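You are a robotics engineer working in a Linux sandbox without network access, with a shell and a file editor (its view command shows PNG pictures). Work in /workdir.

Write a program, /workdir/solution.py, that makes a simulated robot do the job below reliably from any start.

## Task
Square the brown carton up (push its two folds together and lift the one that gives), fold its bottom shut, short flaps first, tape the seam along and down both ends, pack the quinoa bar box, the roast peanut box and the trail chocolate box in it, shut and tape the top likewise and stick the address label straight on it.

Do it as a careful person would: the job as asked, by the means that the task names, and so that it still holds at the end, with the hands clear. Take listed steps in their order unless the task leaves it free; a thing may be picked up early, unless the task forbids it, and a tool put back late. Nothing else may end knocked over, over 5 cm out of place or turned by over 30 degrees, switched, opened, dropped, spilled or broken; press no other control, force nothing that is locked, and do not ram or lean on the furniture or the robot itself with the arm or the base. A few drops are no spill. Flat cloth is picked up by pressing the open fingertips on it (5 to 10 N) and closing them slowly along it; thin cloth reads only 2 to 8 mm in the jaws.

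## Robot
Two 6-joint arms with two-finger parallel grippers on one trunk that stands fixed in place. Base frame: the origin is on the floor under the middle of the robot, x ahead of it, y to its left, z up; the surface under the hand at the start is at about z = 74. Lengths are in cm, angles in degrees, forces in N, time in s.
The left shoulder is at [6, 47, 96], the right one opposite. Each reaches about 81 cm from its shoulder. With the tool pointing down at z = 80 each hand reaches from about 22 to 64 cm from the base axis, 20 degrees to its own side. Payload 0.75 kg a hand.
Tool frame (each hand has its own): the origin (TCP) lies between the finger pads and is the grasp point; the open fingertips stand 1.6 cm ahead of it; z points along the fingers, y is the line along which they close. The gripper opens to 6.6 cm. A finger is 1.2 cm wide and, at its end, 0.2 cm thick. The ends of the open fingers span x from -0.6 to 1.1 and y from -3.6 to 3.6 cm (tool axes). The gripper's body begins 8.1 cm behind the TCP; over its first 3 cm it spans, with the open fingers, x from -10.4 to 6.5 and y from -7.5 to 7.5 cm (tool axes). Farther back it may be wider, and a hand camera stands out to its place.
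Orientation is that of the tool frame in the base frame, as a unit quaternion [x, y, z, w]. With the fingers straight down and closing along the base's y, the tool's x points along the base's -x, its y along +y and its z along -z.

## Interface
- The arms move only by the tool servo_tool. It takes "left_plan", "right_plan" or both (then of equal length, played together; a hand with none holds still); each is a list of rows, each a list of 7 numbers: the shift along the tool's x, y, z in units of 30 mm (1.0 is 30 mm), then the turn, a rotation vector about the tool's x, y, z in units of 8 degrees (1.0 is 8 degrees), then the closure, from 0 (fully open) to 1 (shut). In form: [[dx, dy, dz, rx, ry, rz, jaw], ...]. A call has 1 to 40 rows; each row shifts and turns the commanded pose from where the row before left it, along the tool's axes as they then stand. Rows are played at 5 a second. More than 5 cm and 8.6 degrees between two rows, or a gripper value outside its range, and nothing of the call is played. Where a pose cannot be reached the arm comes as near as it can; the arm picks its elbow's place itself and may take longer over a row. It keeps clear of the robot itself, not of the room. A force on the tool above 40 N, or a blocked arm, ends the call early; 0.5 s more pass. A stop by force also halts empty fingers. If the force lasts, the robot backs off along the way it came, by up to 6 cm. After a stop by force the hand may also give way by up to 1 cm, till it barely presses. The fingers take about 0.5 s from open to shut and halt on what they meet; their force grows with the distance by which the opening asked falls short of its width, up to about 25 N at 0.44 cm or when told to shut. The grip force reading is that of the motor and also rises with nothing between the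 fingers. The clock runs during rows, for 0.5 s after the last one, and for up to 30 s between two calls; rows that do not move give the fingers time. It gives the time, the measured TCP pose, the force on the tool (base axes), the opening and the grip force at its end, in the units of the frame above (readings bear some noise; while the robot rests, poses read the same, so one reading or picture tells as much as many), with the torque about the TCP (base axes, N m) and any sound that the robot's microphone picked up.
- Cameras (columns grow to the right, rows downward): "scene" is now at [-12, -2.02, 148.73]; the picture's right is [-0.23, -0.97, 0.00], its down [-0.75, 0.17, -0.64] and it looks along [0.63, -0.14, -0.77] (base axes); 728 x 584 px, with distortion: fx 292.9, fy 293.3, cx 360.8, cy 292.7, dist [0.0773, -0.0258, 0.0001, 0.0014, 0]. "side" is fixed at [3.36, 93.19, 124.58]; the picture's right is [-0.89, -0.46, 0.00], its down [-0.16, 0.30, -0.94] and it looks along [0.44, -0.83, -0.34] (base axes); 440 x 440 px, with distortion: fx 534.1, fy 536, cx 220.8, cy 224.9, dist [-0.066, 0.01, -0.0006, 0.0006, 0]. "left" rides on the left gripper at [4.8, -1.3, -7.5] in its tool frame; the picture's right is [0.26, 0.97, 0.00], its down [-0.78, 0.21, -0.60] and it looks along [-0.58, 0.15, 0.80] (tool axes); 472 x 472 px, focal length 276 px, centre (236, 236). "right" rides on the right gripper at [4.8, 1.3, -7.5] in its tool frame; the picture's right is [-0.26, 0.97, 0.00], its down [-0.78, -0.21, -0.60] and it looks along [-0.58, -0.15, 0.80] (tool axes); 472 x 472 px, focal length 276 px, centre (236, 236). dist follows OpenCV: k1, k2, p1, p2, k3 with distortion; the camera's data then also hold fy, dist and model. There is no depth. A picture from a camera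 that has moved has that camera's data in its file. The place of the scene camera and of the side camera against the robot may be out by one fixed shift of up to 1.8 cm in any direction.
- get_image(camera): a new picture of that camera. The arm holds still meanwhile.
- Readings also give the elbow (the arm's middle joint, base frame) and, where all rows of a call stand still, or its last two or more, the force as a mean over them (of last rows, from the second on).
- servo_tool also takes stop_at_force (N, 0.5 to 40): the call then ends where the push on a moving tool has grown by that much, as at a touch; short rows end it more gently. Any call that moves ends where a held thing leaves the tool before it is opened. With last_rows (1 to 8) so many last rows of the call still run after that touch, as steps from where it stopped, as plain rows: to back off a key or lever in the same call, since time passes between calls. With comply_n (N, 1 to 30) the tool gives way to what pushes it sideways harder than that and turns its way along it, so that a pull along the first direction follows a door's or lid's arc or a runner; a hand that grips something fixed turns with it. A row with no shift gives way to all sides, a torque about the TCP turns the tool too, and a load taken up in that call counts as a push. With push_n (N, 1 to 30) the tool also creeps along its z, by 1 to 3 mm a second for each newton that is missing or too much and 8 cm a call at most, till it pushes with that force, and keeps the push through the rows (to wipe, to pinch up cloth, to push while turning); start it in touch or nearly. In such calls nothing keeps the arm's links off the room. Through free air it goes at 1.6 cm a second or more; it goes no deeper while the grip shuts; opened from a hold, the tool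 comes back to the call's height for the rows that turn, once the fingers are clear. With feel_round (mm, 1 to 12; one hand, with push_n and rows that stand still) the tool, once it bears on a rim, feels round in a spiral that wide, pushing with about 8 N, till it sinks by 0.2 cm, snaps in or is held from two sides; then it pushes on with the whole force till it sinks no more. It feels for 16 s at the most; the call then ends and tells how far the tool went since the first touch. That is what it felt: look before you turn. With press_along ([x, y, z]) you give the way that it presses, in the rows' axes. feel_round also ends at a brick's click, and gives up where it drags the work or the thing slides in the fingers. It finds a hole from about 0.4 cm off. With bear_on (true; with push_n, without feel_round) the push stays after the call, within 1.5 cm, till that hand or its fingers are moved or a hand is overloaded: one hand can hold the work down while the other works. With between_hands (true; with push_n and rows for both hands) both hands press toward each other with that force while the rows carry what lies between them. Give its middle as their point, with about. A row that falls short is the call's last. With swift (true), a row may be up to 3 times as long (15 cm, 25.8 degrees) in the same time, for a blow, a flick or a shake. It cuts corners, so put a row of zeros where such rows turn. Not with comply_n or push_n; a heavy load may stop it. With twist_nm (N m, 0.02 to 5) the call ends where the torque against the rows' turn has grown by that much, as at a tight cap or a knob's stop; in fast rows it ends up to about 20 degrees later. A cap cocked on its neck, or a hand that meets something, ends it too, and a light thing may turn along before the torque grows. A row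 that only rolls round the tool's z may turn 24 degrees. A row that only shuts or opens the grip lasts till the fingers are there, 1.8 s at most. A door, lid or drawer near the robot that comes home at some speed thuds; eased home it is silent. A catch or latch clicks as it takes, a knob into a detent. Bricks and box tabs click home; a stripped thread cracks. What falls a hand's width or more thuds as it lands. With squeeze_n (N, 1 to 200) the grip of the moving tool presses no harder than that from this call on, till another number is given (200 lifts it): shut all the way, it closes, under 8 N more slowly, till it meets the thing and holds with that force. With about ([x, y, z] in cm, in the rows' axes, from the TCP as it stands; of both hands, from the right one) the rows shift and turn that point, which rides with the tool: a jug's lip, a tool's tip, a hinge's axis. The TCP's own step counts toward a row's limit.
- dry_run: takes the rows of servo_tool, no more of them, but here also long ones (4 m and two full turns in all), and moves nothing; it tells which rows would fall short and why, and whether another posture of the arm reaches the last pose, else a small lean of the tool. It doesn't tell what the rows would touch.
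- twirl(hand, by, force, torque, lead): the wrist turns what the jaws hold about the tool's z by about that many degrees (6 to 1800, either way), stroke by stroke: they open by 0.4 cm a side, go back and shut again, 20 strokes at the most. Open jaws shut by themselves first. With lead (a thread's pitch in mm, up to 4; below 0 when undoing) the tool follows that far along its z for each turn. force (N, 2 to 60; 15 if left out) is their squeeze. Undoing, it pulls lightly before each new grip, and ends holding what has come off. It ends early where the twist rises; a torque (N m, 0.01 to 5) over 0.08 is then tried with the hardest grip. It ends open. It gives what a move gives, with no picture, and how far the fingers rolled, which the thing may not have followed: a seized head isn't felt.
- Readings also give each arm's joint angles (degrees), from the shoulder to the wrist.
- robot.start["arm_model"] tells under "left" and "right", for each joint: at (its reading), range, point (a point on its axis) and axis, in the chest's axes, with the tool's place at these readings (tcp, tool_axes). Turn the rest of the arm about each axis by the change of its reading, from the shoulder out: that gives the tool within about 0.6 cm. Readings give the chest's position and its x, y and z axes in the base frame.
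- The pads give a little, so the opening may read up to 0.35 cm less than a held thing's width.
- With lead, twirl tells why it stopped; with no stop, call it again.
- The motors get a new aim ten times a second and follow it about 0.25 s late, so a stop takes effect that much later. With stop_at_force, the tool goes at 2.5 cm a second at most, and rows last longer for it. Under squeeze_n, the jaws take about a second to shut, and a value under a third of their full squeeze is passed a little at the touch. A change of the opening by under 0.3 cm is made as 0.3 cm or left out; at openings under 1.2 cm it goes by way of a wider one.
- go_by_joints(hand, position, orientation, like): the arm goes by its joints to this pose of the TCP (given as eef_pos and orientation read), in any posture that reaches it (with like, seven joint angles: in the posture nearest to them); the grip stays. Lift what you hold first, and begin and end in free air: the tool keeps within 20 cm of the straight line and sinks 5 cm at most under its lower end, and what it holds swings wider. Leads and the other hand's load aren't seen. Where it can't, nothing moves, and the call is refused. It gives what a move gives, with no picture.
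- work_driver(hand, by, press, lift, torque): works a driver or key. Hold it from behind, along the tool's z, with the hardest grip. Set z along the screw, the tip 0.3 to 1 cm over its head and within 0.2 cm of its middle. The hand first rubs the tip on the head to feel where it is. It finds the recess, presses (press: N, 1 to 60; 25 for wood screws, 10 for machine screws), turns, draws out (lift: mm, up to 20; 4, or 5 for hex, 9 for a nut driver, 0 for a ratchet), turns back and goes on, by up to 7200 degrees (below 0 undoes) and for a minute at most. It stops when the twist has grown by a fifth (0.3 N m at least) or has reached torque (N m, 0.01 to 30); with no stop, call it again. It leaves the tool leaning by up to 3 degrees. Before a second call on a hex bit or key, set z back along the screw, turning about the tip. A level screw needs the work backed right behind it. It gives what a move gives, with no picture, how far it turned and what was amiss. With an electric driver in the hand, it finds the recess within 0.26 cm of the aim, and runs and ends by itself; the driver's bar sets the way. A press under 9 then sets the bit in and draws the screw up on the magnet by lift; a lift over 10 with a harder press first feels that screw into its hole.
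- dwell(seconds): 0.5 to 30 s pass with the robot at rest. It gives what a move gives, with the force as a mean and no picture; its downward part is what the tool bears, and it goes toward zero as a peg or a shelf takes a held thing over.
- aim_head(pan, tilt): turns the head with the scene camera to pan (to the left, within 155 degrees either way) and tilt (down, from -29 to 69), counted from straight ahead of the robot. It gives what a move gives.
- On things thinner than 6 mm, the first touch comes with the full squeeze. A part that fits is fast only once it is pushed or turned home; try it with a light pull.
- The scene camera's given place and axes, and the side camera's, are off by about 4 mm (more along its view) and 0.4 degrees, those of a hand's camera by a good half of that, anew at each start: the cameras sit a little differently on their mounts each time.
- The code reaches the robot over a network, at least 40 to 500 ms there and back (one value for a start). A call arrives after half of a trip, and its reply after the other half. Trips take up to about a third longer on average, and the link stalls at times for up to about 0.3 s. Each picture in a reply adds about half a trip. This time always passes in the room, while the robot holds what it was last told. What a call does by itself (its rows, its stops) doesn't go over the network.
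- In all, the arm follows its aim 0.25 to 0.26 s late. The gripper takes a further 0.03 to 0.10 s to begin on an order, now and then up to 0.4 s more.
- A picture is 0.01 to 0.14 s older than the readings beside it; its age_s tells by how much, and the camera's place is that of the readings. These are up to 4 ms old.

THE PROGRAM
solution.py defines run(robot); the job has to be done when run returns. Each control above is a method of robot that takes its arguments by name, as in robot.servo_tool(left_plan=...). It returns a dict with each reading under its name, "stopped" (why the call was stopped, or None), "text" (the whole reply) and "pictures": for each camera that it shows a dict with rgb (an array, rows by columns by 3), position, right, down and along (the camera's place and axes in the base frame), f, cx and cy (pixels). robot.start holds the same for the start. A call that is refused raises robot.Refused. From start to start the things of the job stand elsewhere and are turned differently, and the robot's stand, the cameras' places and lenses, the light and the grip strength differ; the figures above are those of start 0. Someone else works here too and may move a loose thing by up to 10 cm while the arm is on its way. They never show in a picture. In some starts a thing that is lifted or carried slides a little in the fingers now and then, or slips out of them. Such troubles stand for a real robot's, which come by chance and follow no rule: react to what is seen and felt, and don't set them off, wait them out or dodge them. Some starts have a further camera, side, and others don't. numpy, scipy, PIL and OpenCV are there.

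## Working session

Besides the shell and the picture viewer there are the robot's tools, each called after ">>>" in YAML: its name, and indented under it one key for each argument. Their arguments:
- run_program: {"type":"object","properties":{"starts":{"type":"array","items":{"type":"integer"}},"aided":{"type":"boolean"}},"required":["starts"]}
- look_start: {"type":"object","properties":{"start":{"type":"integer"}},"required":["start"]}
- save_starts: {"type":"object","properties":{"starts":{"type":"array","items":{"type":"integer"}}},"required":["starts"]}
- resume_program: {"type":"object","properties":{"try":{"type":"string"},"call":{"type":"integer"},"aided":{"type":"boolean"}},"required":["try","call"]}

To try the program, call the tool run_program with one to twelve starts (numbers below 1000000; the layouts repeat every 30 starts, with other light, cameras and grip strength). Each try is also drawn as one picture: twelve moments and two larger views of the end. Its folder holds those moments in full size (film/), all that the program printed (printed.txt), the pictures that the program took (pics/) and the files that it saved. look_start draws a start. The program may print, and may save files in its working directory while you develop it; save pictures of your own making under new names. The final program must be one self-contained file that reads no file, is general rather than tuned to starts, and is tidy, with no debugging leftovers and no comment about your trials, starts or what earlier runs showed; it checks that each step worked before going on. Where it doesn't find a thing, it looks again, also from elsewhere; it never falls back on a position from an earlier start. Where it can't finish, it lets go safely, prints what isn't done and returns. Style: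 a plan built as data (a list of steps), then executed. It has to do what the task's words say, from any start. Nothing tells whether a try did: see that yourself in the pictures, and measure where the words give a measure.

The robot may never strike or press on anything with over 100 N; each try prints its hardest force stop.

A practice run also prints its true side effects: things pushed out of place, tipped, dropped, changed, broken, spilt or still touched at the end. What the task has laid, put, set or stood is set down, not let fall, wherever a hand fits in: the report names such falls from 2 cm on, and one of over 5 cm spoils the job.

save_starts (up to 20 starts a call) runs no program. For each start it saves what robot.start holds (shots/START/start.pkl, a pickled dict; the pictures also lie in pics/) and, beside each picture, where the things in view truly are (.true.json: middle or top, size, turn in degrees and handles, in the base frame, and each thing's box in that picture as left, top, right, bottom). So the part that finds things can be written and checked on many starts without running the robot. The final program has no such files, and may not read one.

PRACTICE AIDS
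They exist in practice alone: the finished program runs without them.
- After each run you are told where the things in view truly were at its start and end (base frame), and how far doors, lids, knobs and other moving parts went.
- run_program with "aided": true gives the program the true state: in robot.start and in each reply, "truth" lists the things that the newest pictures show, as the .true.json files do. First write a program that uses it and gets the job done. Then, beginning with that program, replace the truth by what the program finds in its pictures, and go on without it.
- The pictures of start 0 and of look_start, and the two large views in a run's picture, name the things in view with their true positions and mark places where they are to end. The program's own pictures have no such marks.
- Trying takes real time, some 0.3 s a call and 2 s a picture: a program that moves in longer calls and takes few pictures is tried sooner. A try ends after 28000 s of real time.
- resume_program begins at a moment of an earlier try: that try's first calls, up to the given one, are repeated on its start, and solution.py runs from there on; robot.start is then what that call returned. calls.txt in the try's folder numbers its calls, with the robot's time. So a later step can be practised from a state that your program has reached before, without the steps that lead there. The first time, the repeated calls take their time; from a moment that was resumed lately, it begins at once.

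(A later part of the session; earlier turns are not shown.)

```bash
cd /workdir && sed -n 401,780p src/50_job.py
```

```text
        body.go(right, *[lift(*stage) for stage in ((95, 3, 16), (105, 2, 12), (115, 1, 9), (125, 0, 7), (135, 0, 6))], step=1.0, free=False)
        body.wait(10)
        body.go(right, *[lift(angle, 0, max(angle - 100, 0) / 6) for angle in range(125, 84, -10)], backed(lift(85), 4), step=1.0, free=False)
        self.things["carton"] = Block(fold + along * 11 + Z * 7.7, yaw, vec(22.7, 25, 15.4))
        self.withdraw()
        if self.find_carton().wall < SQUARED:
            raise Trouble("the carton does not stay square")

    # ------------------------------------------------------------ carrying the carton

    def bearing(self, arm, stations, face, spot):
        """The best way for a hand to bear on a wall at every station, as a pose in the carton's axes."""
        blocks, options = self.others("carton") + [TABLETOP, TRUNK], []
        half = abs(face) @ vec(LONG, WIDE, DEEP) / 2 + CARD
        for phase in range(0, 360, 30):
            across = turn(face, phase) @ Z
            for tilt in (12, 24, 36):
                for flip in (1, -1):
                    axes = frame(across * sin(tilt) - face * cos(tilt), x=flip * across)
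                    grip = tip_pose(spot + face * (half + 0.6 * sin(tilt)), axes, 0.0)
                    poses = [place.holds(backed(grip, 3)) for place in (stations[0], stations[-1])]
                    poses[1:1] = [place.holds(grip) for place in stations]
                    joints = np.array([inverse(arm.side, *pose[:2]) for pose in poses])
                    room = min((joints - LOWEST).min(), (HIGHEST - joints).min(), 12)
                    if room > 0 and abs(np.diff(joints, axis=0)).max() < 45:
                        travel = abs(np.diff(joints, axis=0)).max()
                        options.append((room + 6 * min(clearance(poses, blocks), 2.5) - travel / 4 - tilt / 6, grip))
        if not options:
            raise Trouble(f"the {arm.side} hand cannot follow the carton")
        return max(options, key=lambda option: option[0])[1]

    def carry(self, stations, spot):
        """Hold the carton between the hands by its long walls and take it through stations."""
        side, squeeze = Y * np.sign(stations[0].axes[1, 1]), 9
        faces = {self.left: side, self.right: -side}
        grips = {arm: self.bearing(arm, stations, face, spot) for arm, face in faces.items()}

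        def at(place, force=0.0, off=0.0):
            return {arm: place.holds(shifted(grip, faces[arm] * off)._replace(push=-faces[arm] * force))
                    for arm, grip in grips.items()}

        def play(*stages, **options):
            self.body.move({arm: [stage[arm] for stage in stages] for arm in grips}, **options)

        self.hoped = stations[-1:]
        self.body.move({arm: self.route(arm, pose) for arm, pose in at(stations[0], off=3).items()})
        play(at(stations[0]), at(stations[0], squeeze), step=0.7)
        play(*[at(place, squeeze) for place in stations[1:]], step=1.2, swing=4, free=False)
        play(at(stations[-1]), at(stations[-1], off=3), step=0.8, free=False)
        self.check_turned(stations[-1])

    def check_turned(self, goal):
        self.things["carton"] = goal.block()
        self.withdraw()
        if self.find_carton().axes[2] @ goal.axes[2] < 0.7:
            raise Trouble("the carton has not turned")

    def stand_up(self):
        """Take the lying tube by its upper bottom flap and turn it so that its bottom is up."""
        body, arm, carton = self.body, self.right, self.find_carton()
        if not carton.lying:
            return
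        stations = [Carton(place.middle - 4 * Y * sin(18 * k), turn(Z, np.interp(k, [3, 9], [0, -96])) @ place.axes, place.wall)
                    for k, place in enumerate(carton.way_to(self.spot("packing"), turn(Z, -90)))]
        grip = Pose(heading(carton.wall) * WIDE / 2 + vec(0, CARD / 2, DEEP / 2 + FLAP - 2.2), frame(-Z, x=X) @ turn(Y, -18), 0.0)
        first, *poses = [place.holds(grip) for place in stations[:1] + stations[3:]]
        first = first._replace(axes=turn(carton.axes[:, 0], -18) @ first.axes)      # pitched, so that the hand clears the trunk
        body.go(arm, *self.route(arm, backed(first, 5, OPEN)))
        body.go(arm, first._replace(gap=OPEN), step=1.0)
        body.go(arm, Pose(gap=0.0), squeeze_n=20)
        self.hoped = stations[-1:]
        body.go(arm, *poses, step=1.0, swing=3, free=False)
        body.go(arm, Pose(gap=OPEN), free=False)
        body.go(arm, backed(poses[-1], 5, OPEN))
        self.check_turned(stations[-1])

    def turn_over(self):
        """Roll the carton onto an end wall and from there onto its taped bottom."""
        carton = self.find_carton()
        near = -np.sign(carton.axes[1, 1])
        upright = turn(Z, -8) @ np.diag([-near, -near, 1.0])
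        if carton.axes[2, 2] > 0.7:
            self.carry(carton.way_to(self.spot("rolling"), turn(heading(82), 90) @ upright), near * 6 * X + 0.8 * Z)
        if self.carton.axes[2, 2] > -0.7:
            self.carry(self.carton.way_to(self.spot("packing"), turn(heading(82), 180) @ upright), -3.8 * Z)

    def spot(self, work):
        ahead, y = (np.interp(self.corner[0], [27, 32.5], pair) for pair in SPOTS[work])
        return vec(self.corner[0] + ahead, min(y, self.corner[1] - 25.2), 0)

    # ------------------------------------------------------------ flaps

    def upper_flaps(self, short):
        """The numbers of two upper flaps, left and right."""
        carton = self.carton
        leftward = np.array([-Y, Y, X, -X]) @ carton.axes.T @ heading(carton.seam[1] - (0 if short else 90))
        return carton.upper.argmax() + np.array([leftward.argmax(), leftward.argmin()])

    def check_flaps(self, short, angles, slack):
        """See that the flaps on the left and on the right have not stopped short of given angles."""
        numbers = self.upper_flaps(short)
        travel, self.flaps[numbers] = angles - self.flaps[numbers], angles
        seen = self.find_carton().flaps[numbers]
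        short_by = (angles - seen) * np.sign(travel)
        sprung = (slack < np.minimum(short_by, abs(travel))) & (short_by < abs(travel) + 12)
        if sprung.any() and self.attempt < 2:
            self.flaps[numbers] = np.where(sprung, seen, angles)
            raise Trouble("a flap has sprung back")

    def swing(self, spot, seam, slack):
        """Take the carton by a long flap and set it on a spot with its seam in a given direction."""
        body, arm, (rim, yaw) = self.body, self.right, self.find_seam()
        spot, (left, right) = at_height(self.spot(spot), rim[2]), self.flaps[self.upper_flaps(False)]
        side, angle, gap = ("right", right, OPEN) if right < 25 else ("left", left, 3.0)

        def miss(rim, yaw):
            return max(np.linalg.norm(rim - spot), abs(yaw - seam) / 2.4)

        def way(flip, skew):
            return [flap_pinch(side, rim + (spot - rim) * t, yaw + (seam - yaw) * t, angle, flip, 0, skew) for t in np.linspace(0, 1, 7)]

        def room(style):
            return min(reach("right", [backed(pose, back) for pose in way(*style) for back in (0, 5)]), 6) - abs(style[1]) / 10

        if miss(rim, yaw) < slack - self.attempt / 2 or self.carton.flaps[self.upper_flaps(False)].min() > 70:
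            return
        poses = way(*max(product((1, -1), range(-30, 31, 10)), key=room))
        body.go(arm, *self.route(arm, backed(poses[0], 5, gap)))
        body.go(arm, poses[0]._replace(gap=gap), step=1.2)
        body.go(arm, Pose(gap=0.0), squeeze_n=14)
        self.hoped = [self.carton._replace(middle=spot, axes=turn(Z, seam - yaw) @ self.carton.axes)]
        body.go(arm, *[shifted(pose, 0.8 * Z) for pose in poses], poses[-1], step=1.2, swing=4, free=False)
        body.go(arm, Pose(gap=gap), free=False)
        body.go(arm, backed(poses[-1], 5, gap))
        self.withdraw(arm)
        if miss(*self.find_seam()) > slack:
            raise Trouble("the carton did not come along")

    def bend(self, left, right):
        """Pinch each long flap, hold it at a first angle till it sets and let go at a second."""
        body, (rim, yaw) = self.body, self.find_seam()
        angles = {arm: (now, *then) for arm, now, then in zip(body.arms, self.flaps[self.upper_flaps(False)], (left, right))}

        def pinch(arm, stage, style, gap=0.0, back=0.0):
            return backed(flap_pinch(arm.side, rim, yaw, np.interp(stage, [0, 1, 2], angles[arm]), *style), back, gap)

        def room(arm, style):
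            return reach(arm.side, [pinch(arm, stage, style, back=4.5 * (stage in (0, 2))) for stage in np.linspace(0, 2, 25)])

        def play(stages, gap=0.0, back=0.0, **options):
            body.move({arm: [pinch(arm, stage, styles[arm], gap, back) for stage in stages] for arm in body.arms}, **options)

        staggers = [{arm: max(((1, along), (-1, along)), key=lambda style: room(arm, style)) for arm, along in zip(body.arms, stagger)}
                    for stagger in ((7, -1), (-1, 7))]
        styles = max(staggers, key=lambda option: min(room(arm, option[arm]) for arm in body.arms))
        body.move({arm: self.route(arm, pinch(arm, 0, styles[arm], OPEN, 4.5)) for arm in body.arms})
        play([0], OPEN, step=1.2)
        play([0], squeeze_n=200)
        play(np.linspace(0, 1, 9), step=0.8, swing=3, free=False)
        body.wait(10)
        play(np.linspace(1, 2, 4), step=0.8, swing=3, free=False)
        play([2], OPEN, free=False)
        play([2], OPEN, 4.5, step=1.5)
        self.withdraw()
        self.check_flaps(False, (left[1], right[1]), 20)

    def face_flaps(self, short, astride=None):
        """Bring the hands beside two opposite flaps; gives a function that turns {arm: stages of flap_press} into paths."""
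        rim, yaw = self.find_seam()
        presses = {arm: flap_press(arm.side, rim, yaw, short, arm is astride) for arm in self.body.arms}
        self.body.move({arm: self.route(arm, press(0, 0, 3)) for arm, press in presses.items()})
        return lambda stages: {arm: [presses[arm](*stage) for stage in way] for arm, way in stages.items()}

    def break_crease(self, paths, folding, backing, stance):
        """Fold one flap level against the other hand; stance gives that hand's stage for a share of the thrust."""
        for angle in range(10, 91, 10):
            folding.strain[0] *= np.interp(angle, [50, 70], [1, 0])      # the soft waist would shoot ahead as the flap gives
            self.body.insist(paths({folding: [(angle,)], backing: [stance(max(cos(angle), 0))]}), step=0.8, swing=4)
            if folding.lag @ unit(folding.goal.push) > 2.2:
                raise Trouble("a flap is stuck")

    def fold_upright(self, paths, folding, backing, radius):
        """Fold one flap while the other hand backs the carton at a distance above the opposite crease."""
        self.body.move(paths({folding: [(0, 0, 2), (0, 0, 2), (0, 0)], backing: [(0, 0, 2), (0, 0, 2, radius), (0, 0, 0, radius)]}), step=0.8)
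        self.break_crease(paths, folding, backing, lambda share: (0, share, 0, radius))

    def splay(self, attempt=None):
        """Lean the long flaps outward, so that they do not pinch the short ones; if given an attempt, only then."""
        if attempt in (None, self.attempt):
            self.swing("packing", 174, 3.5)
            self.bend((-24, -10), (-24, -10))

    def fold_short(self, side, radius):
        """Break the crease of one short flap; the other hand backs the carton so far above its rim."""
        body = self.body
        folding, backing = body.arms if side == "left" else body.arms[::-1]
        paths = self.face_flaps(True)
        self.fold_upright(paths, folding, backing, radius)
        body.wait(10)
        body.relax()
        body.move(paths({folding: [(80, 0.4), (50, 0), (50, 0, 2)],
                         backing: [(0, 0.2, 0, radius), (0, 0, 0, radius), (0, 0, 2, radius)]}), step=0.8, free=False)
        self.withdraw()
        self.check_flaps(True, (54 * (side == "left"), 54), 22)

    def set_short(self):
        """Hold both short flaps well down in the carton, so that they spring back to level."""
        body, paths = self.body, self.face_flaps(True)
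        body.move(paths({arm: [(30, 0, 2), (60, 0, 2), (60, 0)] for arm in body.arms}), step=1.0)
        body.insist(paths({arm: [(angle, min(1, (angle - 60) / 25)) for angle in np.linspace(60, 145, 9)[1:]] for arm in body.arms}), step=0.8)
        body.wait(12)
        body.relax()
        body.move(paths({arm: [(angle, 0) for angle in range(135, 94, -10)] + [(90, 0, 2)] for arm in body.arms}), step=0.8, free=False)
        self.withdraw()
        self.check_flaps(True, (88, 88), 14)

    def fold_long(self):
        """Fold one long flap, which presses the short ones level, then the other; hold both till they set."""
        body = self.body
        first, second = body.arms if self.attempt % 2 else body.arms[::-1]
        paths = self.face_flaps(False, first)
        self.fold_upright(paths, first, second, 3.0)
        body.relax()
        body.move(paths({first: [(90, 1.8)], second: [(0, 0, 1.5, 3.0), (0, 0, 1.5), (0, 0)]}), step=0.8, free=False)
        self.break_crease(paths, second, first, lambda share: (90, 1.8, 0, None, share))
        body.relax()
        body.move(paths({arm: [(90, 1.4)] for arm in body.arms}), free=False)
        body.wait(12)
        body.move(paths({arm: [(90, 0), (75, 0), (60, 0), (50, 0, 0.5), (50, 0, 2.5)] for arm in body.arms}), step=0.8, free=False)
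        self.withdraw()
        self.check_flaps(False, (53, 53), 17)

    # ------------------------------------------------------------ taping

    @staticmethod
    def gun_grip(gun):
        return Pose(gun.middle + gun.axes @ GUN_GRIP, frame(heading(gun.yaw, 52), y=-gun.axes[:, 1]), OPEN)

    @staticmethod
    def gun_skew(gun):
        """By how much the gun points to the left of the right arm; the wrist needs some to take it from behind."""
        return wrap(gun.yaw - yaw_of(gun.middle - SHOULDER))

    def lay_gun_ready(self):
        """If the hand cannot take the gun as it lies, turn it on the table by its handle."""
        body, arm, gun, home = self.body, self.right, self.find_gun(), self.home

        def ready(gun):
            return self.gun_skew(gun) > min(13, self.gun_skew(home) - 4) and reach("right", [self.gun_grip(gun)]) > 1

        if ready(gun):
            return
        way = [Block(gun.middle + (home.middle - gun.middle) * t, gun.yaw + wrap(home.yaw - gun.yaw) * t, GUN) for t in np.linspace(0, 1.05, 4)]
        poses = [Pose(place.middle + place.axes @ vec(-6, -1.8, 0.3), frame(heading(place.yaw, 85), y=place.axes[:, 1]), 0.0) for place in way]
        body.go(arm, *self.route(arm, backed(poses[0], 6, OPEN)))
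        body.go(arm, poses[0]._replace(gap=OPEN), step=1.0)
        body.go(arm, Pose(gap=0.0), squeeze_n=200)
        body.go(arm, *poses, step=1.0, swing=3, free=False)
        body.go(arm, Pose(gap=OPEN), Pose(), backed(poses[-1], 6, OPEN), free=False)
        self.withdraw(arm)
        if not ready(self.find_gun()):
            raise Trouble("the tape gun does not lie ready to hand")

    def gun_lift(self, gun):
        """Joint angles with the gun just above a place, and high above it."""
        low = shifted(self.gun_grip(gun), 2.5 * Z)
        q = inverse("right", *low[:2])
        return q, np.r_[inverse("right", low.p + vec(-5, 0, 20), low.axes)[:3], q[3:]]

    def gun_approach(self, gun):
        """Joint angles with the open hand high above the gun, and just behind its handle."""
        q = inverse("right", *backed(self.gun_grip(gun), 7)[:2])
        return np.r_[self.gun_lift(gun)[1][:3], q[3:]], q

    def take_gun(self):
        body, arm, gun = self.body, self.right, self.find_gun()
        body.go(arm, *arm.through(self.gun_approach(gun)[0]))
        view = self.look(arm)
        gun = fit_gun(view, within(view, gun._replace(size=gun.size + vec(20, 20, 0)))) or gun
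        grip = self.gun_grip(gun)
        body.go(arm, *arm.through(self.gun_approach(gun)[1]))
        body.go(arm, grip, step=1.0)
        body.go(arm, Pose(gap=0.0), squeeze_n=200)
        if abs(arm.opening - 2.2) > 0.5:
            raise Trouble("the tape gun is not in the hand")
        self.put_back[arm] = self.put_gun
        self.gun_hold = grip.axes.T @ gun.axes @ turn(Y, 10)        # it tips till its handle meets the palm
        arm.lever = self.gun_hold @ (ROLLER - GUN_GRIP)
        body.go(arm, *arm.through(*self.gun_lift(gun)), step=1.5, free=False)

    def put_gun(self):
        body, arm, grip = self.body, self.right, self.gun_grip(self.home)
        low = self.carton.seam[0][2] + 8 - (arm.pose.p + arm.pose.axes @ arm.lever)[2]
        if low > 1:
            body.go(arm, shifted(arm.pose, low * Z), step=1.5)
        body.go(arm, *arm.through(self.gun_lift(self.home)[1]))
        body.go(arm, *arm.through(self.gun_lift(self.home)[0]), step=2)
        body.go(arm, grip._replace(gap=0.0), step=0.5, free=False)
        arm.lever = Z * TIP
        self.put_back.pop(arm, None)
        body.go(arm, grip._replace(gap=0.0), Pose(gap=OPEN), Pose(), backed(grip, 7), step=1.5, free=False)
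        body.go(arm, *arm.through(self.gun_approach(self.home)[0]))
        self.things["gun"] = self.home
        self.withdraw(arm)

    def tape(self):
        """Tape the seam and down both ends; the left hand holds the flaps and the carton down."""
        body, left = self.body, self.left
        rim, yaw = self.find_seam()
        body.go(left, *self.route(left, straddle(rim, yaw, 6), rim[2] + 7))
        body.go(left, straddle(rim, yaw, 3.5, 4), straddle(rim, yaw, 0, 10), straddle(rim, yaw, 0, 19), step=0.7)
        if not self.glance(self.look()) or left.lag[2] < -1.5:
            raise Trouble("the flaps are not held shut")
        self.take_gun()
        run = TapeRun(self)
        run.far_half()
        body.go(left, straddle(rim, yaw), straddle(rim, yaw, 3), steady(rim, yaw, 3), steady(rim, yaw), steady(rim, yaw, 0, 19), step=1.0, free=False)
        run.near_half()
        body.go(left, steady(rim, yaw), steady(rim, yaw, 4), free=False)
        self.withdraw(left)
        self.put_gun()

    def check_tape(self):
        """Look at the seam and the near end, and with the right hand at the seam and the far end."""
        self.flaps[self.carton.upper] = 90
        arm, (rim, yaw) = self.right, self.find_seam()
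        way, across = heading(yaw), heading(yaw + 90)
        spots = rim + TAPE_SPOTS @ [way, Z]
        near = taped(self.look(), spots[2:], across)
        self.body.go(arm, *self.route(arm, Pose(rim - 18 * way + 3 * Z, frame(-Z + 0.25 * X + 0.13 * way, x=-way), OPEN)))
        far = taped(self.look(arm), spots[:-2], across)
        self.withdraw(arm)
        if not np.r_[far[:2], far[2:] | near[:-2], near[-2:]].all():
            raise Trouble("the tape has gaps")

    # ------------------------------------------------------------ the label

    def stick_label(self):
        """Peel the label off its feeder and lay it along the seam; the right hand holds it while the left lets go, then smooths it."""
        body, left, right = self.body, self.left, self.right
        (rim, seam), label = self.find_seam(), self.find_label()
        patch = Block(rim + heading(seam - 90) * 3.1 + 0.45 * Z, seam - 180, LABEL)

        def room(skew):
            grips = [label_grip(where, skew, up, 3.0) for where in (label, patch) for up in (0, 4, 11)]
            poses = grips + [backed(grip, 4) for grip in grips[::3]]
            return min(reach("left", poses) / 3, clearance(poses[:3] + poses[6:7], self.others("label", "feeder")), 1.8) - abs(skew) / 100

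        def press(along, force=0.0, up=0.0):
            return tip_pose(patch.middle + patch.axes[:, 0] * along + Z * (0.2 + up), frame(heading(seam, 70), x=-Z), 4.0, -Z * force)

        def dabs(*places):
            return [press(along, force, up) for along in places for force, up in ((0, 0.7), (0, 0), (8, 0), (8, 0), (0, 0))]

        skew = max(range(-20, 75, 3), key=room)
        body.go(left, *self.route(left, backed(label_grip(label, skew, 0, 3.0), 4)))
        body.go(left, label_grip(label, skew, 0, 3.0), step=0.8)
        body.go(left, Pose(gap=0.0), squeeze_n=200)
        body.go(left, *[label_grip(label, skew, up) for up in (1, 2, 3, 4, 5, 6.5, 11)], step=0.6, swing=3, free=False)
        body.go(left, *left.leg(left.pose, label_grip(patch, skew, 10)), step=2)
        if self.label_in(self.look()):
            raise Trouble("the label has stayed on its feeder")
        body.go(left, *[label_grip(patch, skew, up) for up in (6.5, 5, 4)], step=0.6, swing=3)
        body.go(left, *[label_grip(patch, skew, up) for up in (3, 2, 1, 0.2)], step=0.4, swing=3, free=False)
        body.go(right, *self.route(right, press(4.9, 0, 3)))
        body.go(right, *dabs(4.9, 3.5, 2.1, 0.7)[:-1], step=0.6)
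        loose, out = label_grip(patch, skew, 0.5, 1.2), 3 * heading(seam)
        body.go(left, loose, Pose(), free=False)
        body.go(left, shifted(loose, out), step=0.4, free=False)
        body.go(left, shifted(backed(loose, 5), 2 * Z + out), free=False)
        body.go(right, press(0.7), press(0.7, 0, 0.7), *dabs(-0.7, -2.1, -3.5, -4.9), press(-4.9, 0, 3), step=0.6, free=False)
        self.withdraw()
        if not printed_on(self.look(), patch):
            raise Trouble("the label is not on the carton")
```

```bash
cd /workdir && cat src/60_tape.py src/80_plan.py src/dev_pre.py src/dev_post.py; cat tmp/mk.py; cat tmp/brief.sh
```

```text
class TapeRun:
    """One run of the tape gun: up the far wall, along the seam and down the near wall."""

    def __init__(self, job):
        self.job, self.body, self.arm = job, job.body, job.right
        self.trim = 0.0     # sideways correction that has proved to lay tape

    def roll(self, along, up, lean, facing=0, force=0.0):
        """The hand's pose with the roller on a spot of the seam's line and the gun leaning toward its way."""
        rim, yaw = self.job.carton.seam
        way, side = heading(yaw), heading(yaw + 90)
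        normal, ahead = Z * cos(facing) + way * sin(facing), -Z * cos(lean) - way * sin(lean)
        axes = np.column_stack([ahead, np.cross(side, ahead), side]) @ self.job.gun_hold.T
        roller = rim + way * along + side * self.trim + Z * (CARD + up) + normal * ROLLER_RADIUS
        return Pose(roller - axes @ self.arm.lever, axes, 0.0, -normal * force)

    def go(self, *spots, step=0.5):
        self.body.go(self.arm, *[self.roll(*spot) for spot in spots], step=step, swing=4, free=False)

    def steer(self, *spots):
        self.body.insist({self.arm: [self.roll(*spot) for spot in spots]}, normal=Z, step=0.5, swing=4)

    def gauge(self, least=5.5, bare=False):
        """See how the gun sits in the hand and where the carton stands; tells whether the gun showed clearly.

        Unless the gun is bare, the tape that trails from the roller hides all but its sideways shift.
        """
        job, arm, hand, view = self.job, self.arm, self.arm.pose, self.job.look()
        axes = hand.axes @ job.gun_hold
        middle, axes, clarity = fit_held_gun(view, hand.p + hand.axes @ arm.lever - axes @ ROLLER, axes)
        if clarity > least:
            shift = (middle + axes @ ROLLER - hand.p - hand.axes @ arm.lever) @ axes * vec(bare, bare, 1)
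            job.gun_hold = hand.axes.T @ axes if bare else job.gun_hold @ turn(Y, -np.degrees(shift[2] / (ROLLER - GUN_GRIP)[0]))
            arm.lever = arm.lever + job.gun_hold @ shift
        job.glance(view)
        return clarity > 3

    def tries(self, rips=1):
        """Counts the tries of a stroke, the later ones a little to either side, till the tape has been heard to unroll."""
        trim, self.body.sounds = self.trim, ""
        for again, self.trim in enumerate([trim] + sorted((0, -0.9, 0.9), key=lambda other: abs(other - trim))):
            yield again
            if self.body.sounds.count("rip") >= rips:
                return
        self.trim = trim

    def on_wall(self, out, lean, start, stop, least):
        """Roll over an end wall with no more force than it takes, since that force pries the grip open."""
        def spot(up, force=0.0):
            return END * out, up, lean, 90 * out, force

        self.go(spot(start))
        for force in range(least, 14, 2):
            self.go(spot(start, force))
            if "rip" in self.body.sounds:
                self.body.sounds = "rip"        # the stroke has to unroll tape too, however many presses did
                break
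        self.go(spot(start, force + 1), spot(stop, force + 1), spot(stop), step=0.3)

    @staticmethod
    def on_top(along, up=0.0, force=0.0):
        return along, up, np.interp(along, [-10, -3, 4, 9, 11], [0, 8, 20, 36, 42]), 0, force

    def touch_down(self, along):
        self.steer(*[self.on_top(along, 0.8)] * 2)
        self.gauge()
        self.steer(*[self.on_top(along, 0.8)] * 2)
        self.go(self.on_top(along), self.on_top(along, 0, 12))
        self.press_on(along)

    def press_on(self, along):
        """Roll on along the top; how deep the hand sinks there tells where the roller truly is."""
        self.steer(self.on_top(along, 0, 12))
        if along < 9:
            self.arm.lever = self.arm.lever + self.arm.pose.axes[2] * np.clip(self.arm.lag[2] - 0.5, -0.3, 0.5)

    def along_top(self, *stations):
        for start, stop in zip(stations, stations[1:]):
            for again in self.tries():
                if again:
                    self.go(self.on_top(stop), self.on_top(stop, 0.8))
                    self.touch_down(max(start - 1, -10.2))
                self.press_on(stop + 0.5 * (again > 0 and stop < 9))

    def far_half(self):
        lean = next((lean for lean in (-25, -12) if reach("right", [self.roll(-END - 2.5, up, lean, -90) for up in (3, -5)]) > 4), 0)
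        above = (-END - 2.5, 3, lean, -90)
        self.body.go(self.arm, *self.arm.through(inverse("right", *self.roll(*above)[:2])))
        for again in self.tries(2):
            self.go(above, step=1.0)
            if not self.gauge(bare="rip" not in self.body.sounds):
                raise Trouble("the tape gun has shifted in the hand")
            self.go(above, (-END - 2, -4.2, lean, -90), step=1.5)
            self.on_wall(-1, lean, -4.2, -0.5, 10 if again else 9)
        self.go((-END - 0.5, 1.8, lean / 2, -90))
        self.touch_down(-10.2)
        self.along_top(-10.2, -7.6, -5.2, -2.8)

    def near_half(self):
        self.gauge()
        self.along_top(-2.8, -0.3, 2.3, 4.9, 7.5, 10.1)
        self.trim += 0.5        # the tape's pull draws the soft waist aside
        self.go((END - 0.5, 0, 44, 0, 4), (END + 1.2, 0, 50))
        self.steer(*[(END + 0.8, 0, 56, 90)] * 2)
        for again in self.tries(2):
            self.go((END + 0.5, -1.9, 62, 90))
            self.body.relax()
            if again:
                self.gauge(1.5)
            self.on_wall(1, 62, -1.9, -5.7, 9 if again else 7)
        self.cut()
        self.go((END + 3, -4, 36, 90), (END + 3, 6, 25, 90), (0, 8, 10), step=1.5)

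    def cut(self):
        """Tip the gun till its blade meets the wall and the tape is heard to part."""
        self.body.sounds = ""
        for force in (5, 8, 11):
            self.go((END, -4.4, 50, 90), (END + 0.4, -4, 34, 90, force), (END + 0.4, -4, 36, 90))
            if "snap" in self.body.sounds:
                break


# ---------------------------------------------------------------- the plan

def closing(end):
    """The steps that shut and tape the carton's upper end."""
    to_fold, to_tape = (Job.swing, "folding", 91, 2.5), (Job.swing, "taping", 138)
    return [
        (f"fold the {end}'s right short flap", [(Job.splay, 2), to_fold, (Job.fold_short, "right", 3.0)]),
        (f"fold the {end}'s left short flap", [(Job.splay, 2), to_fold, (Job.fold_short, "left", -0.8)]),
        (f"press the {end}'s short flaps down", [to_fold, (Job.set_short,)]),
        (f"turn the carton for taping the {end}", [(*to_tape, 2.0)]),
        (f"fold the {end}'s long flaps", [(Job.fold_long,)]),
        (f"tape the {end}", [(*to_tape, 2.8), (Job.lay_gun_ready,), (Job.tape,), (Job.check_tape,)]),
    ]


def plan():
    """The steps: what each achieves, and its actions.  An action checks its result, and a step that fails is begun again."""
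    quinoa, peanut, chocolate = "quinoa bar box", "roast peanut box", "trail chocolate box"
    to_pack = (Job.swing, "packing", 174, 2.5)
    return [
        ("line up the cameras with the arms", [(Job.calibrate,)]),
        ("find the things", [(Job.take_stock,)]),
        *[(f"move the {name} out of the way", [(Job.set_aside, name, ahead, inset)])
          for name, ahead, inset in ((peanut, 5, 5), (quinoa, 14.5, 5), (chocolate, 24, 6))],
        ("square the carton up", [(Job.draw_flat,), (Job.open_flat,), (Job.square_up,)]),
        ("stand it bottom up", [(Job.stand_up,)]),
        ("splay the bottom's long flaps", [(Job.splay,)]),
        *closing("bottom"),
        ("turn the carton over", [(Job.turn_over,)]),
        ("spread the top flaps", [to_pack, (Job.bend, (-20, -10), (-72, -41))]),
        *[(f"pack the {name}", [to_pack, (Job.pack, name, along, floor)])
          for name, along, floor in ((quinoa, 2.75, 0.7), (peanut, -2.85, 0.7), (chocolate, 0, 4.5))],
        ("raise the top flaps", [to_pack, (Job.bend, (-10, -10), (10, -10))]),
        *closing("top"),
        ("stick the address label on", [(Job.stick_label,)]),
    ]


def carry_out(job, actions):
    """Try a step up to four times; gives None once it has worked, else the last trouble."""
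    troubles, last = (Trouble, job.robot.Refused), None
    for job.attempt in range(4):
        try:
            for action, *arguments in actions:
                action(job, *arguments)
            return None
        except troubles as trouble:
            last = trouble
        for _ in range(3):
            with suppress(*troubles):
                job.retreat()
                break
    return last


def run(robot):
    job, steps = Job(robot), plan()
    for number, (_, actions) in enumerate(steps):
        trouble = carry_out(job, actions)
        if trouble is not None:
            print(f"Stopped because {trouble}.  Not done: {'; '.join(what for what, _ in steps[number:])}.")
            return
    print("The carton is packed, taped and labelled.")

# ---------------------------------------------------------------- DEV
import sys, pickle, base64, traceback, zlib
np.set_printoptions(precision=1, suppress=True, linewidth=170)
class Proxy:
    def __init__(s, r, n=0):
        s.r, s.n, s.start, s.Refused, s.T, s.log, s.views, s.snaps, s.fresh, s.step = r, n, r.start, r.Refused, {}, [], [], {}, {}, ''
        s.note(r.start)
    def note(s, r):
        s.fresh = {t['name'].replace('brown carton ', ''): t for t in r.get('truth', [])}; s.T.update(s.fresh)
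    def __getattr__(s, k):
        def f(**kw):
            s.n += 1; r = getattr(s.r, k)(**kw); s.note(r)
            if k != 'get_image':
                s.log.append(dict(n=s.n, k=k, aim={a.side: a.aim for a in s.arms}, goal={a.side: tuple(a.goal) for a in s.arms}, r={a: b for a, b in r.items() if a not in ('pictures', 'truth')}))
                x = [l for l in r.get('text', '').split('\n') if l and not l.startswith(('left', 'right', 'chest', 'head', 'time', 'stop', 'truth'))]
                x = [l for l in x if not l.startswith('heard')]
                if x: print('   #%d' % s.n, ' '.join(x)[:200])
            return r
        return f
    def save(s): pickle.dump(dict(log=s.log, views=s.views, snaps=s.snaps), open('log.pkl', 'wb'))

_look = Job.look
def look(s, arm=None, tag=''):
    v = _look(s, arm); r = s.robot; name = '%03d%s%s.png' % (r.n, 's' if arm is None else arm.side[0], tag)
    cv2.imwrite(name, v.rgb[:, :, ::-1])
    r.views.append(dict(name=name, step=r.step, origin=v.origin, axes=v.axes, matrix=v.matrix, dist=v.dist, truth=r.fresh, side=arm and arm.side, lever=s.right.lever,
                        q={a.side: a.q + a.zero for a in s.body.arms}, gap={a.side: a.opening for a in s.body.arms}, world=plain(s.__dict__)))
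    return v
Job.look = look
def plain(d):
    f = lambda v: (type(v).__name__, *map(f, v)) if hasattr(v, '_fields') else {k: f(x) for k, x in v.items()} if isinstance(v, dict) else [f(x) for x in v] if isinstance(v, list) else v.copy() if isinstance(v, np.ndarray) else v
    return {k: f(v) for k, v in d.items() if k not in ('robot', 'body', 'left', 'right', 'put_back')}
def unplain(d):
    f = lambda v: globals()[v[0]](*map(f, v[1:])) if isinstance(v, tuple) and v and isinstance(v[0], str) and v[0][0].isupper() else {k: f(x) for k, x in v.items()} if isinstance(v, dict) else [f(x) for x in v] if isinstance(v, list) else v
    return {k: f(v) for k, v in d.items()}
def snap(s, name):
    r = s.robot; r.snaps[name] = dict(n=r.n, job=plain(s.__dict__), arms=[plain(a.__dict__) for a in s.body.arms], T=dict(r.T), reading=r.log[-1]['r'] if r.log else SNAP and SNAP['reading'])
NOTES = open('notes.txt', 'w')
def say(*a): print('#%d' % JOB.robot.n, *a, file=NOTES, flush=True)
def arms(s): return ' '.join('%s lag%s F%s' % (a.side[0].upper(), a.lag, a.force.round()) for a in s.body.arms)
def truth(s):
    F = s.robot.fresh; c = F.get('brown carton')
    return '' if not c else ' '.join(map(str, ['T', c['centre'], c['yaw'], c['tilt'], *['%s%s=%.0f' % (k[0], k.split()[1][0], v['now']) for k, v in F.items() if 'now' in v and abs(v['now']) > 2.5 and k != 'back wall']]))
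def hook(cls, name, after=None, before=None):
    old = globals()[name] if cls is None else getattr(cls, name)
    def new(*a, **k):
        if before: before(*a, **k)
        r = old(*a, **k)
        if after: after(r, *a)
        return r
    new.__name__ = name
    globals().__setitem__(name, new) if cls is None else setattr(cls, name, new)
def roller(job):
    rim, yaw = job.carton.seam; a = job.right; P = a.pose; o = 'roller %s' % ((P.p + P.axes @ a.lever - rim - Z * CARD) @ turn(Z, yaw)); g = job.robot.fresh.get('red tape gun')
    if g:
        m = vec(*g['centre']); d = m - g['handles'][0]; w = unit(np.cross(d, -P.axes[:, 1])); u = turn(w, -10.55) @ unit(d)
        o += ' true %s' % ((m + 14.15 * u - 5.05 * np.cross(w, u) - rim - Z * CARD) @ turn(Z, yaw))
    return o
HEARD = [0]
def rolled(_, run, *spots):
    if PICS > 1: JOB.look(None, 'roll')
    S = [e['r'].get('heard') for e in JOB.robot.log]; say('  ', tuple(round(float(x), 1) for x in spots[-1]), run.trim or '', roller(JOB), run.arm.force.round(), run.arm.opening, ' '.join(x for x in S[HEARD[0]:] if x)); HEARD[0] = len(S)
PICS = 0
hook(None, 'fit_carton', lambda r, *a: say('carton', r[0].middle, 'yaw %.0f wall %.0f q %.2f' % (r[0].block().yaw, r[0].wall, r[1]), r[0].flaps[r[0].upper].round(), truth(JOB)))
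hook(None, 'fit_held_gun', lambda r, v, m, A: say('   gauge', (r[0] + r[1] @ ROLLER - m - A @ ROLLER) @ A, 'q %.0f' % r[2]))
hook(None, 'taped', lambda r, *a: say('taped', r.astype(int)))
hook(None, 'solve_errors', lambda r, *a: say('cal', r[1:]))
hook(TapeRun, 'go', rolled); hook(TapeRun, 'steer', rolled)
hook(Body, 'wait', None, lambda *a: (PICS and JOB.look(None, 'hold'), say('  hold', arms(JOB), truth(JOB))))
_init = Trouble.__init__
def tinit(s, m): _init(s, m); say('TROUBLE', m, [(f.name, f.line[:60]) for f in traceback.extract_stack()[-5:-2]], arms(JOB)); print('#%d' % JOB.robot.n, JOB.robot.step, 'TROUBLE', m[:150]); 'FAKE' in globals() or JOB.look(None, 'trouble')
Trouble.__init__ = tinit
def steps(job, first=0, last=99):
    for k, (what, actions) in list(enumerate(plan()))[first:last + 1]:
        snap(job, str(k)); job.robot.step = '%d %s' % (k, actions[-1][0].__name__); say('--', k, what)
        t = carry_out(job, actions)
        if t is not None: print('GAVE UP', what, t); return False
    return True
def run(robot):
    global JOB
    if SNAP: robot.start = {**SNAP['reading'], **robot.start}
    r = Proxy(robot, SNAP['n'] if SNAP else 0); JOB = job = Job(r); r.arms = job.body.arms
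    if SNAP:
        job.__dict__.update(unplain(SNAP['job'])); r.T = {**SNAP['T'], **r.T}
        for a, d in zip(job.body.arms, SNAP['arms']): a.__dict__.update(unplain(d))
    try:
        dev(job)
    except Exception:
        tb = traceback.extract_tb(sys.exc_info()[2]); print('>> #%d' % r.n, repr(sys.exc_info()[1]), [(f.name, f.lineno) for f in tb[3:]], tb[-1].line[:150])
    snap(job, 'end'); r.save(); print('end at call', r.n, r.step)
# mk.py exp [run snapshot]: development build -> solution.py, then the kinematic check
import sys,pickle,glob,base64,zlib,subprocess
src=''.join(open(f).read() for f in sorted(glob.glob('src/[0-8]*.py')))+open('src/dev_pre.py').read()
if len(sys.argv)>3:
    S=pickle.load(open(f'runs/{sys.argv[2]}/log.pkl','rb'))['snaps'][sys.argv[3]]; print('resume',sys.argv[2],'call',S['n'])
    src+=f'SNAP=pickle.loads(zlib.decompress(base64.b64decode({base64.b64encode(zlib.compress(pickle.dumps(S)))!r})))\n'
    src+=f'FROM={sys.argv[-1]!r}\n'
else: src+='SNAP=None\n'
open('solution.py','w').write(src+open('src/dev_post.py').read()+open(f'exp/{sys.argv[1]}.py').read())
# brief.sh RUN: notes without repeated carton sightings
awk '{k=$2=="carton"?"c":"o"; if (k=="c" && p=="c" && substr($1,2)-n<2) {n=substr($1,2); next} if ($2!="--") {p=k; n=substr($1,2)} print}' runs/$1/notes.txt | grep -v "carton.*90. 90. 90. 90" | sed -e 's/  */ /g' | cut -c1-${2:-150}
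```

>>> run_program:
  starts: [13]

```text
start 13: the program ran to its end; ended at 930 s after 323 calls; force stops 1, the hardest at 44 N; side effects: none; picture: runs/083_start13/film.png
truly, at the start (base frame, cm): brown carton middle [51.4, -33.0, 74.2], turned -115.0 degrees; quinoa bar box middle [42.0, -6.9, 75.9], turned -5.0 degrees; brown carton inside top [47.3, -31.1, 81.8], turned -115.0 degrees; roast peanut box middle [40.8, 2.9, 76.0], turned 5.0 degrees; trail chocolate box middle [52.7, -3.8, 75.5], turned -94.0 degrees; address label middle [60.9, -5.0, 81.5], turned -89.0 degrees; brown carton back bottom flap middle [36.9, -42.8, 75.1], turned to 0.0 degrees (shut 90.0, open 0.0); brown carton back wall middle [45.0, -46.6, 75.1], turned to 178.0 degrees (shut 90.0, open 0.0); brown carton right bottom flap middle [35.8, -46.2, 74.4], turned to -0.0 degrees (shut 90.0, open 0.0); brown carton back top flap middle [53.0, -50.4, 75.1], turned to 0.0 degrees (shut 90.0, open 0.0); brown carton front bottom flap middle [43.3, -29.2, 74.2], turned to 0.0 degrees (shut 90.0, open 0.0); brown carton left bottom flap middle [45.2, -26.2, 74.8], turned to 0.0 degrees (shut 90.0, open 0.0); brown carton left wall middle [52.8, -29.8, 74.8], turned to 2.0 degrees (shut 90.0, open 0.0); brown carton front top flap middle [59.4, -36.8, 74.2], turned to 0.0 degrees (shut 90.0, open 0.0); brown carton left top flap middle [60.5, -33.5, 74.8], turned to 0.0 degrees (shut 90.0, open 0.0); label feeder middle [63.5, -5.0, 77.7], turned -89.0 degrees
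truly, at the end (base frame, cm): brown carton middle [47.2, -5.7, 86.6], turned 140.0 degrees; quinoa bar box middle [46.6, 21.1, 75.9], turned -89.0 degrees; brown carton inside top [42.3, -11.6, 91.1], turned 140.0 degrees; roast peanut box middle [37.2, 20.3, 76.0], turned -89.0 degrees; trail chocolate box middle [56.4, 20.0, 75.5], turned -89.0 degrees; address label middle [60.9, -5.0, 81.5], turned -89.0 degrees; red tape gun middle [56.3, -48.3, 76.7], turned 167.0 degrees
truly, parts that move: brown carton back bottom flap turns from 90 (shut) to 0 (open) degrees: 0 at the start, -21.6 to 90.3 on the way, 53.3 at the end; brown carton back wall turns from 90 (shut) to 0 (open) degrees: 178 at the start, 45 to 178 on the way, 92.6 at the end; brown carton right bottom flap turns from 90 (shut) to 0 (open) degrees: -0 at the start, -0 to 147.1 on the way, 89.8 at the end; brown carton back top flap turns from 90 (shut) to 0 (open) degrees: 0 at the start, -1 to 12.6 on the way, 1.7 at the end; brown carton front bottom flap turns from 90 (shut) to 0 (open) degrees: 0 at the start, -22.1 to 90.3 on the way, 53.3 at the end; brown carton left bottom flap turns from 90 (shut) to 0 (open) degrees: 0 at the start, 0 to 145.4 on the way, 89.5 at the end; brown carton left wall turns from 90 (shut) to 0 (open) degrees: 2 at the start, 2 to 135 on the way, 87.4 at the end; brown carton front top flap turns from 90 (shut) to 0 (open) degrees: 0 at the start, -0.1 to 6.4 on the way, -0.1 at the end
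#258 13 check_tape TROUBLE the move was stopped: stopped in row 10 (right hand): the held thing left the tool; the commanded pose is now the measured one
#283 13 check_tape TROUBLE the move was stopped: stopped in row 4 (right hand): the force on the tool passed its limit at 44 N (the readings are from after the stop); the comman
#287 13 check_tape TROUBLE the right arm cannot reach that far
#302 13 check_tape TROUBLE the tape gun was not found
#317 13 check_tape TROUBLE the tape gun was not found
GAVE UP tape the bottom the tape gun was not found
end at call 323 13 check_tape
```

```bash
cd /workdir && sh tmp/brief.sh 083_start13 220 | tail -70; ls runs/083_start13
```

```text
#0 -- 0 line up the cameras with the arms
#27 cal (3442, 4083)
#28 -- 1 find the things
#31 carton [ 47.9 -40.4 74.5] yaw -116 wall 1 q 0.52 [] 
#35 -- 2 move the roast peanut box out of the way
#47 -- 3 move the quinoa bar box out of the way
#65 -- 4 move the trail chocolate box out of the way
#85 -- 5 square the carton up
#86 carton [ 48. -40.4 74.5] yaw -116 wall 1 q 0.54 [] 
#95 carton [ 42.2 -27.1 74.5] yaw -101 wall 1 q 0.51 [] 
#104 carton [ 41.1 -25.9 74.5] yaw -92 wall 1 q 0.55 [] 
#110 hold L lag[ 0.3 0.3 -0.1] F[-2. 6. 9.] R lag[ 0.1 0.1 -0.3] F[-0. -5. 2.] 
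#115 carton [ 41. -23.2 77.5] yaw -93 wall 24 q 0.52 [] 
#119 hold L lag[-0.3 -0.1 -0.4] F[-2. 8. 2.] R lag[-0.1 0.3 -0.1] F[-4. -7. 18.] 
#123 hold L lag[ 0.2 -0. 0.3] F[ 4. -2. -2.] R lag[ 0.2 -0.1 -0.2] F[-5. -5. 11.] 
#127 carton [ 41.3 -14.4 81.8] yaw -92 wall 89 q 0.54 [] 
#127 -- 6 stand it bottom up
#137 carton [39.2 -0.1 86.5] yaw 174 wall 90 q 0.41 [ 4. -10. -4. 4.] 
#137 -- 7 splay the bottom's long flaps
#142 hold L lag[0.6 0.5 0.1] F[ 4. -7. 0.] R lag[ 0.4 -0.3 -0. ] F[4. 7. 0.] 
#148 carton [39.1 -0.5 86.5] yaw 173 wall 89 q 0.47 [ -6. -12. -4. 3.] 
#148 -- 8 fold the bottom's right short flap
#156 carton [44.6 -8.7 86.5] yaw 91 wall 89 q 0.61 [-10. -11. 8. -2.] 
#168 hold L lag[0.3 0.2 0.1] F[0. 2. 0.] R lag[ 0.2 -0.1 -0. ] F[-2. -1. 4.] 
#172 carton [44.8 -8.4 86.5] yaw 92 wall 88 q 0.66 [-11. -11. 8. 56.] 
#172 -- 9 fold the bottom's left short flap
#184 hold L lag[-0.6 0. -2. ] F[-8. 10. 24.] R lag[-0.1 0.2 0.3] F[ 2. -3. -2.] 
#188 carton [43.6 -9.2 86.5] yaw 101 wall 80 q 0.67 [-13. -11. 38. 56.] 
#188 -- 10 press the bottom's short flaps down
#196 carton [44.4 -8.4 86.5] yaw 91 wall 80 q 0.72 [-14. -10. 48. 55.] 
#207 hold L lag[-0.1 0.1 -0.2] F[-4. 0. 2.] R lag[-0.3 0.3 -0.4] F[-3. 2. 2.] 
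#211 carton [44.4 -8.6 86.5] yaw 91 wall 89 q 0.65 [-12. -10. 97. 92.] 
#211 -- 11 turn the carton for taping the bottom
#219 carton [ 41.5 -12.3 86.5] yaw 138 wall 88 q 0.60 [ -8. -10. 21. 92.] 
#219 -- 12 fold the bottom's long flaps
#242 hold L lag[ 0.4 0.2 -0.5] F[-3. 3. 15.] R lag[ 0. -0. 0.] F[3. 2. 5.] 
#246 carton [ 42. -11.4 86.5] yaw 140 wall 88 q 0.62 [ 55. 51. -32. 94.] 
#246 -- 13 tape the bottom
#258 TROUBLE the move was stopped: stopped in row 10 (right hand): the held thing left the tool; the commanded pose is now the measured one [('tape', 'self.take_gun()'), ('take_gun', 'body.go(arm, *arm.through(*self.gun_
#266 carton [ 42.1 -11.6 86.5] yaw 140 wall 87 q 0.58 [ 55. 51. -32. 94.] 
#281 (-13.8, 3.0, -25.0, -90.0) roller [-16.1 -0.3 3.3] [-4. -0. -6.] 2.18 
#282 gauge [0.2 0.3 2.5] q 10
#283 TROUBLE the move was stopped: stopped in row 4 (right hand): the force on the tool passed its limit at 44 N (the readings are from after the stop); the commanded pose is now the measured one [('new', 'r = old(*a, **
#287 TROUBLE the right arm cannot reach that far [('retreat', 'chore()'), ('put_gun', 'body.go(arm, shifted(arm.pose, low * Z), step=1.5)'), ('go', 'self.move({arm: path}, **options)')] L lag[-0.1 0.2 -0.1] F[-0. -0. 2.]
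#294 carton [ 42.2 -11.9 86.5] yaw 140 wall 87 q 0.60 [ 56. 52. -32. 94.] 
#302 TROUBLE the tape gun was not found [('carry_out', 'action(job, *arguments)'), ('lay_gun_ready', 'body, arm, gun, home = self.body, self.right, self.find_gun('), ('find_gun', 'self.things["gun"] = self.seek("tape gun
#309 carton [ 42.2 -11.9 86.5] yaw 140 wall 87 q 0.58 [ 56. 52. -32. 93.] 
#317 TROUBLE the tape gun was not found [('carry_out', 'action(job, *arguments)'), ('lay_gun_ready', 'body, arm, gun, home = self.body, self.right, self.find_gun('), ('find_gun', 'self.things["gun"] = self.seek("tape gun
003s.png
005l.png
006r.png
008l.png
009r.png
011l.png
012r.png
014l.png
015r.png
017l.png
018r.png
020l.png
021r.png
023l.png
024r.png
026l.png
027r.png
029s.png
030s.png
031s.png
032s.png
033s.png
034s.png
035s.png
036s.png
038l.png
047s.png
048s.png
054s.png
056l.png
065s.png
066s.png
074s.png
076l.png
085s.png
086s.png
095s.png
104s.png
105s.png
110shold.png
115s.png
119shold.png
123shold.png
127s.png
128s.png
137s.png
142shold.png
148s.png
156s.png
168shold.png
172s.png
184shold.png
188s.png
196s.png
207shold.png
211s.png
219s.png
242shold.png
246s.png
247s.png
250s.png
251s.png
254r.png
259strouble.png
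266s.png
267s.png
270s.png
271s.png
274r.png
282s.png
284strouble.png
288strouble.png
294s.png
295s.png
296s.png
298l.png
301r.png
303strouble.png
309s.png
310s.png
311s.png
313l.png
316r.png
318strouble.png
calls.txt
film
film.png
log.pkl
notes.txt
pics
printed.txt
solution.py
```

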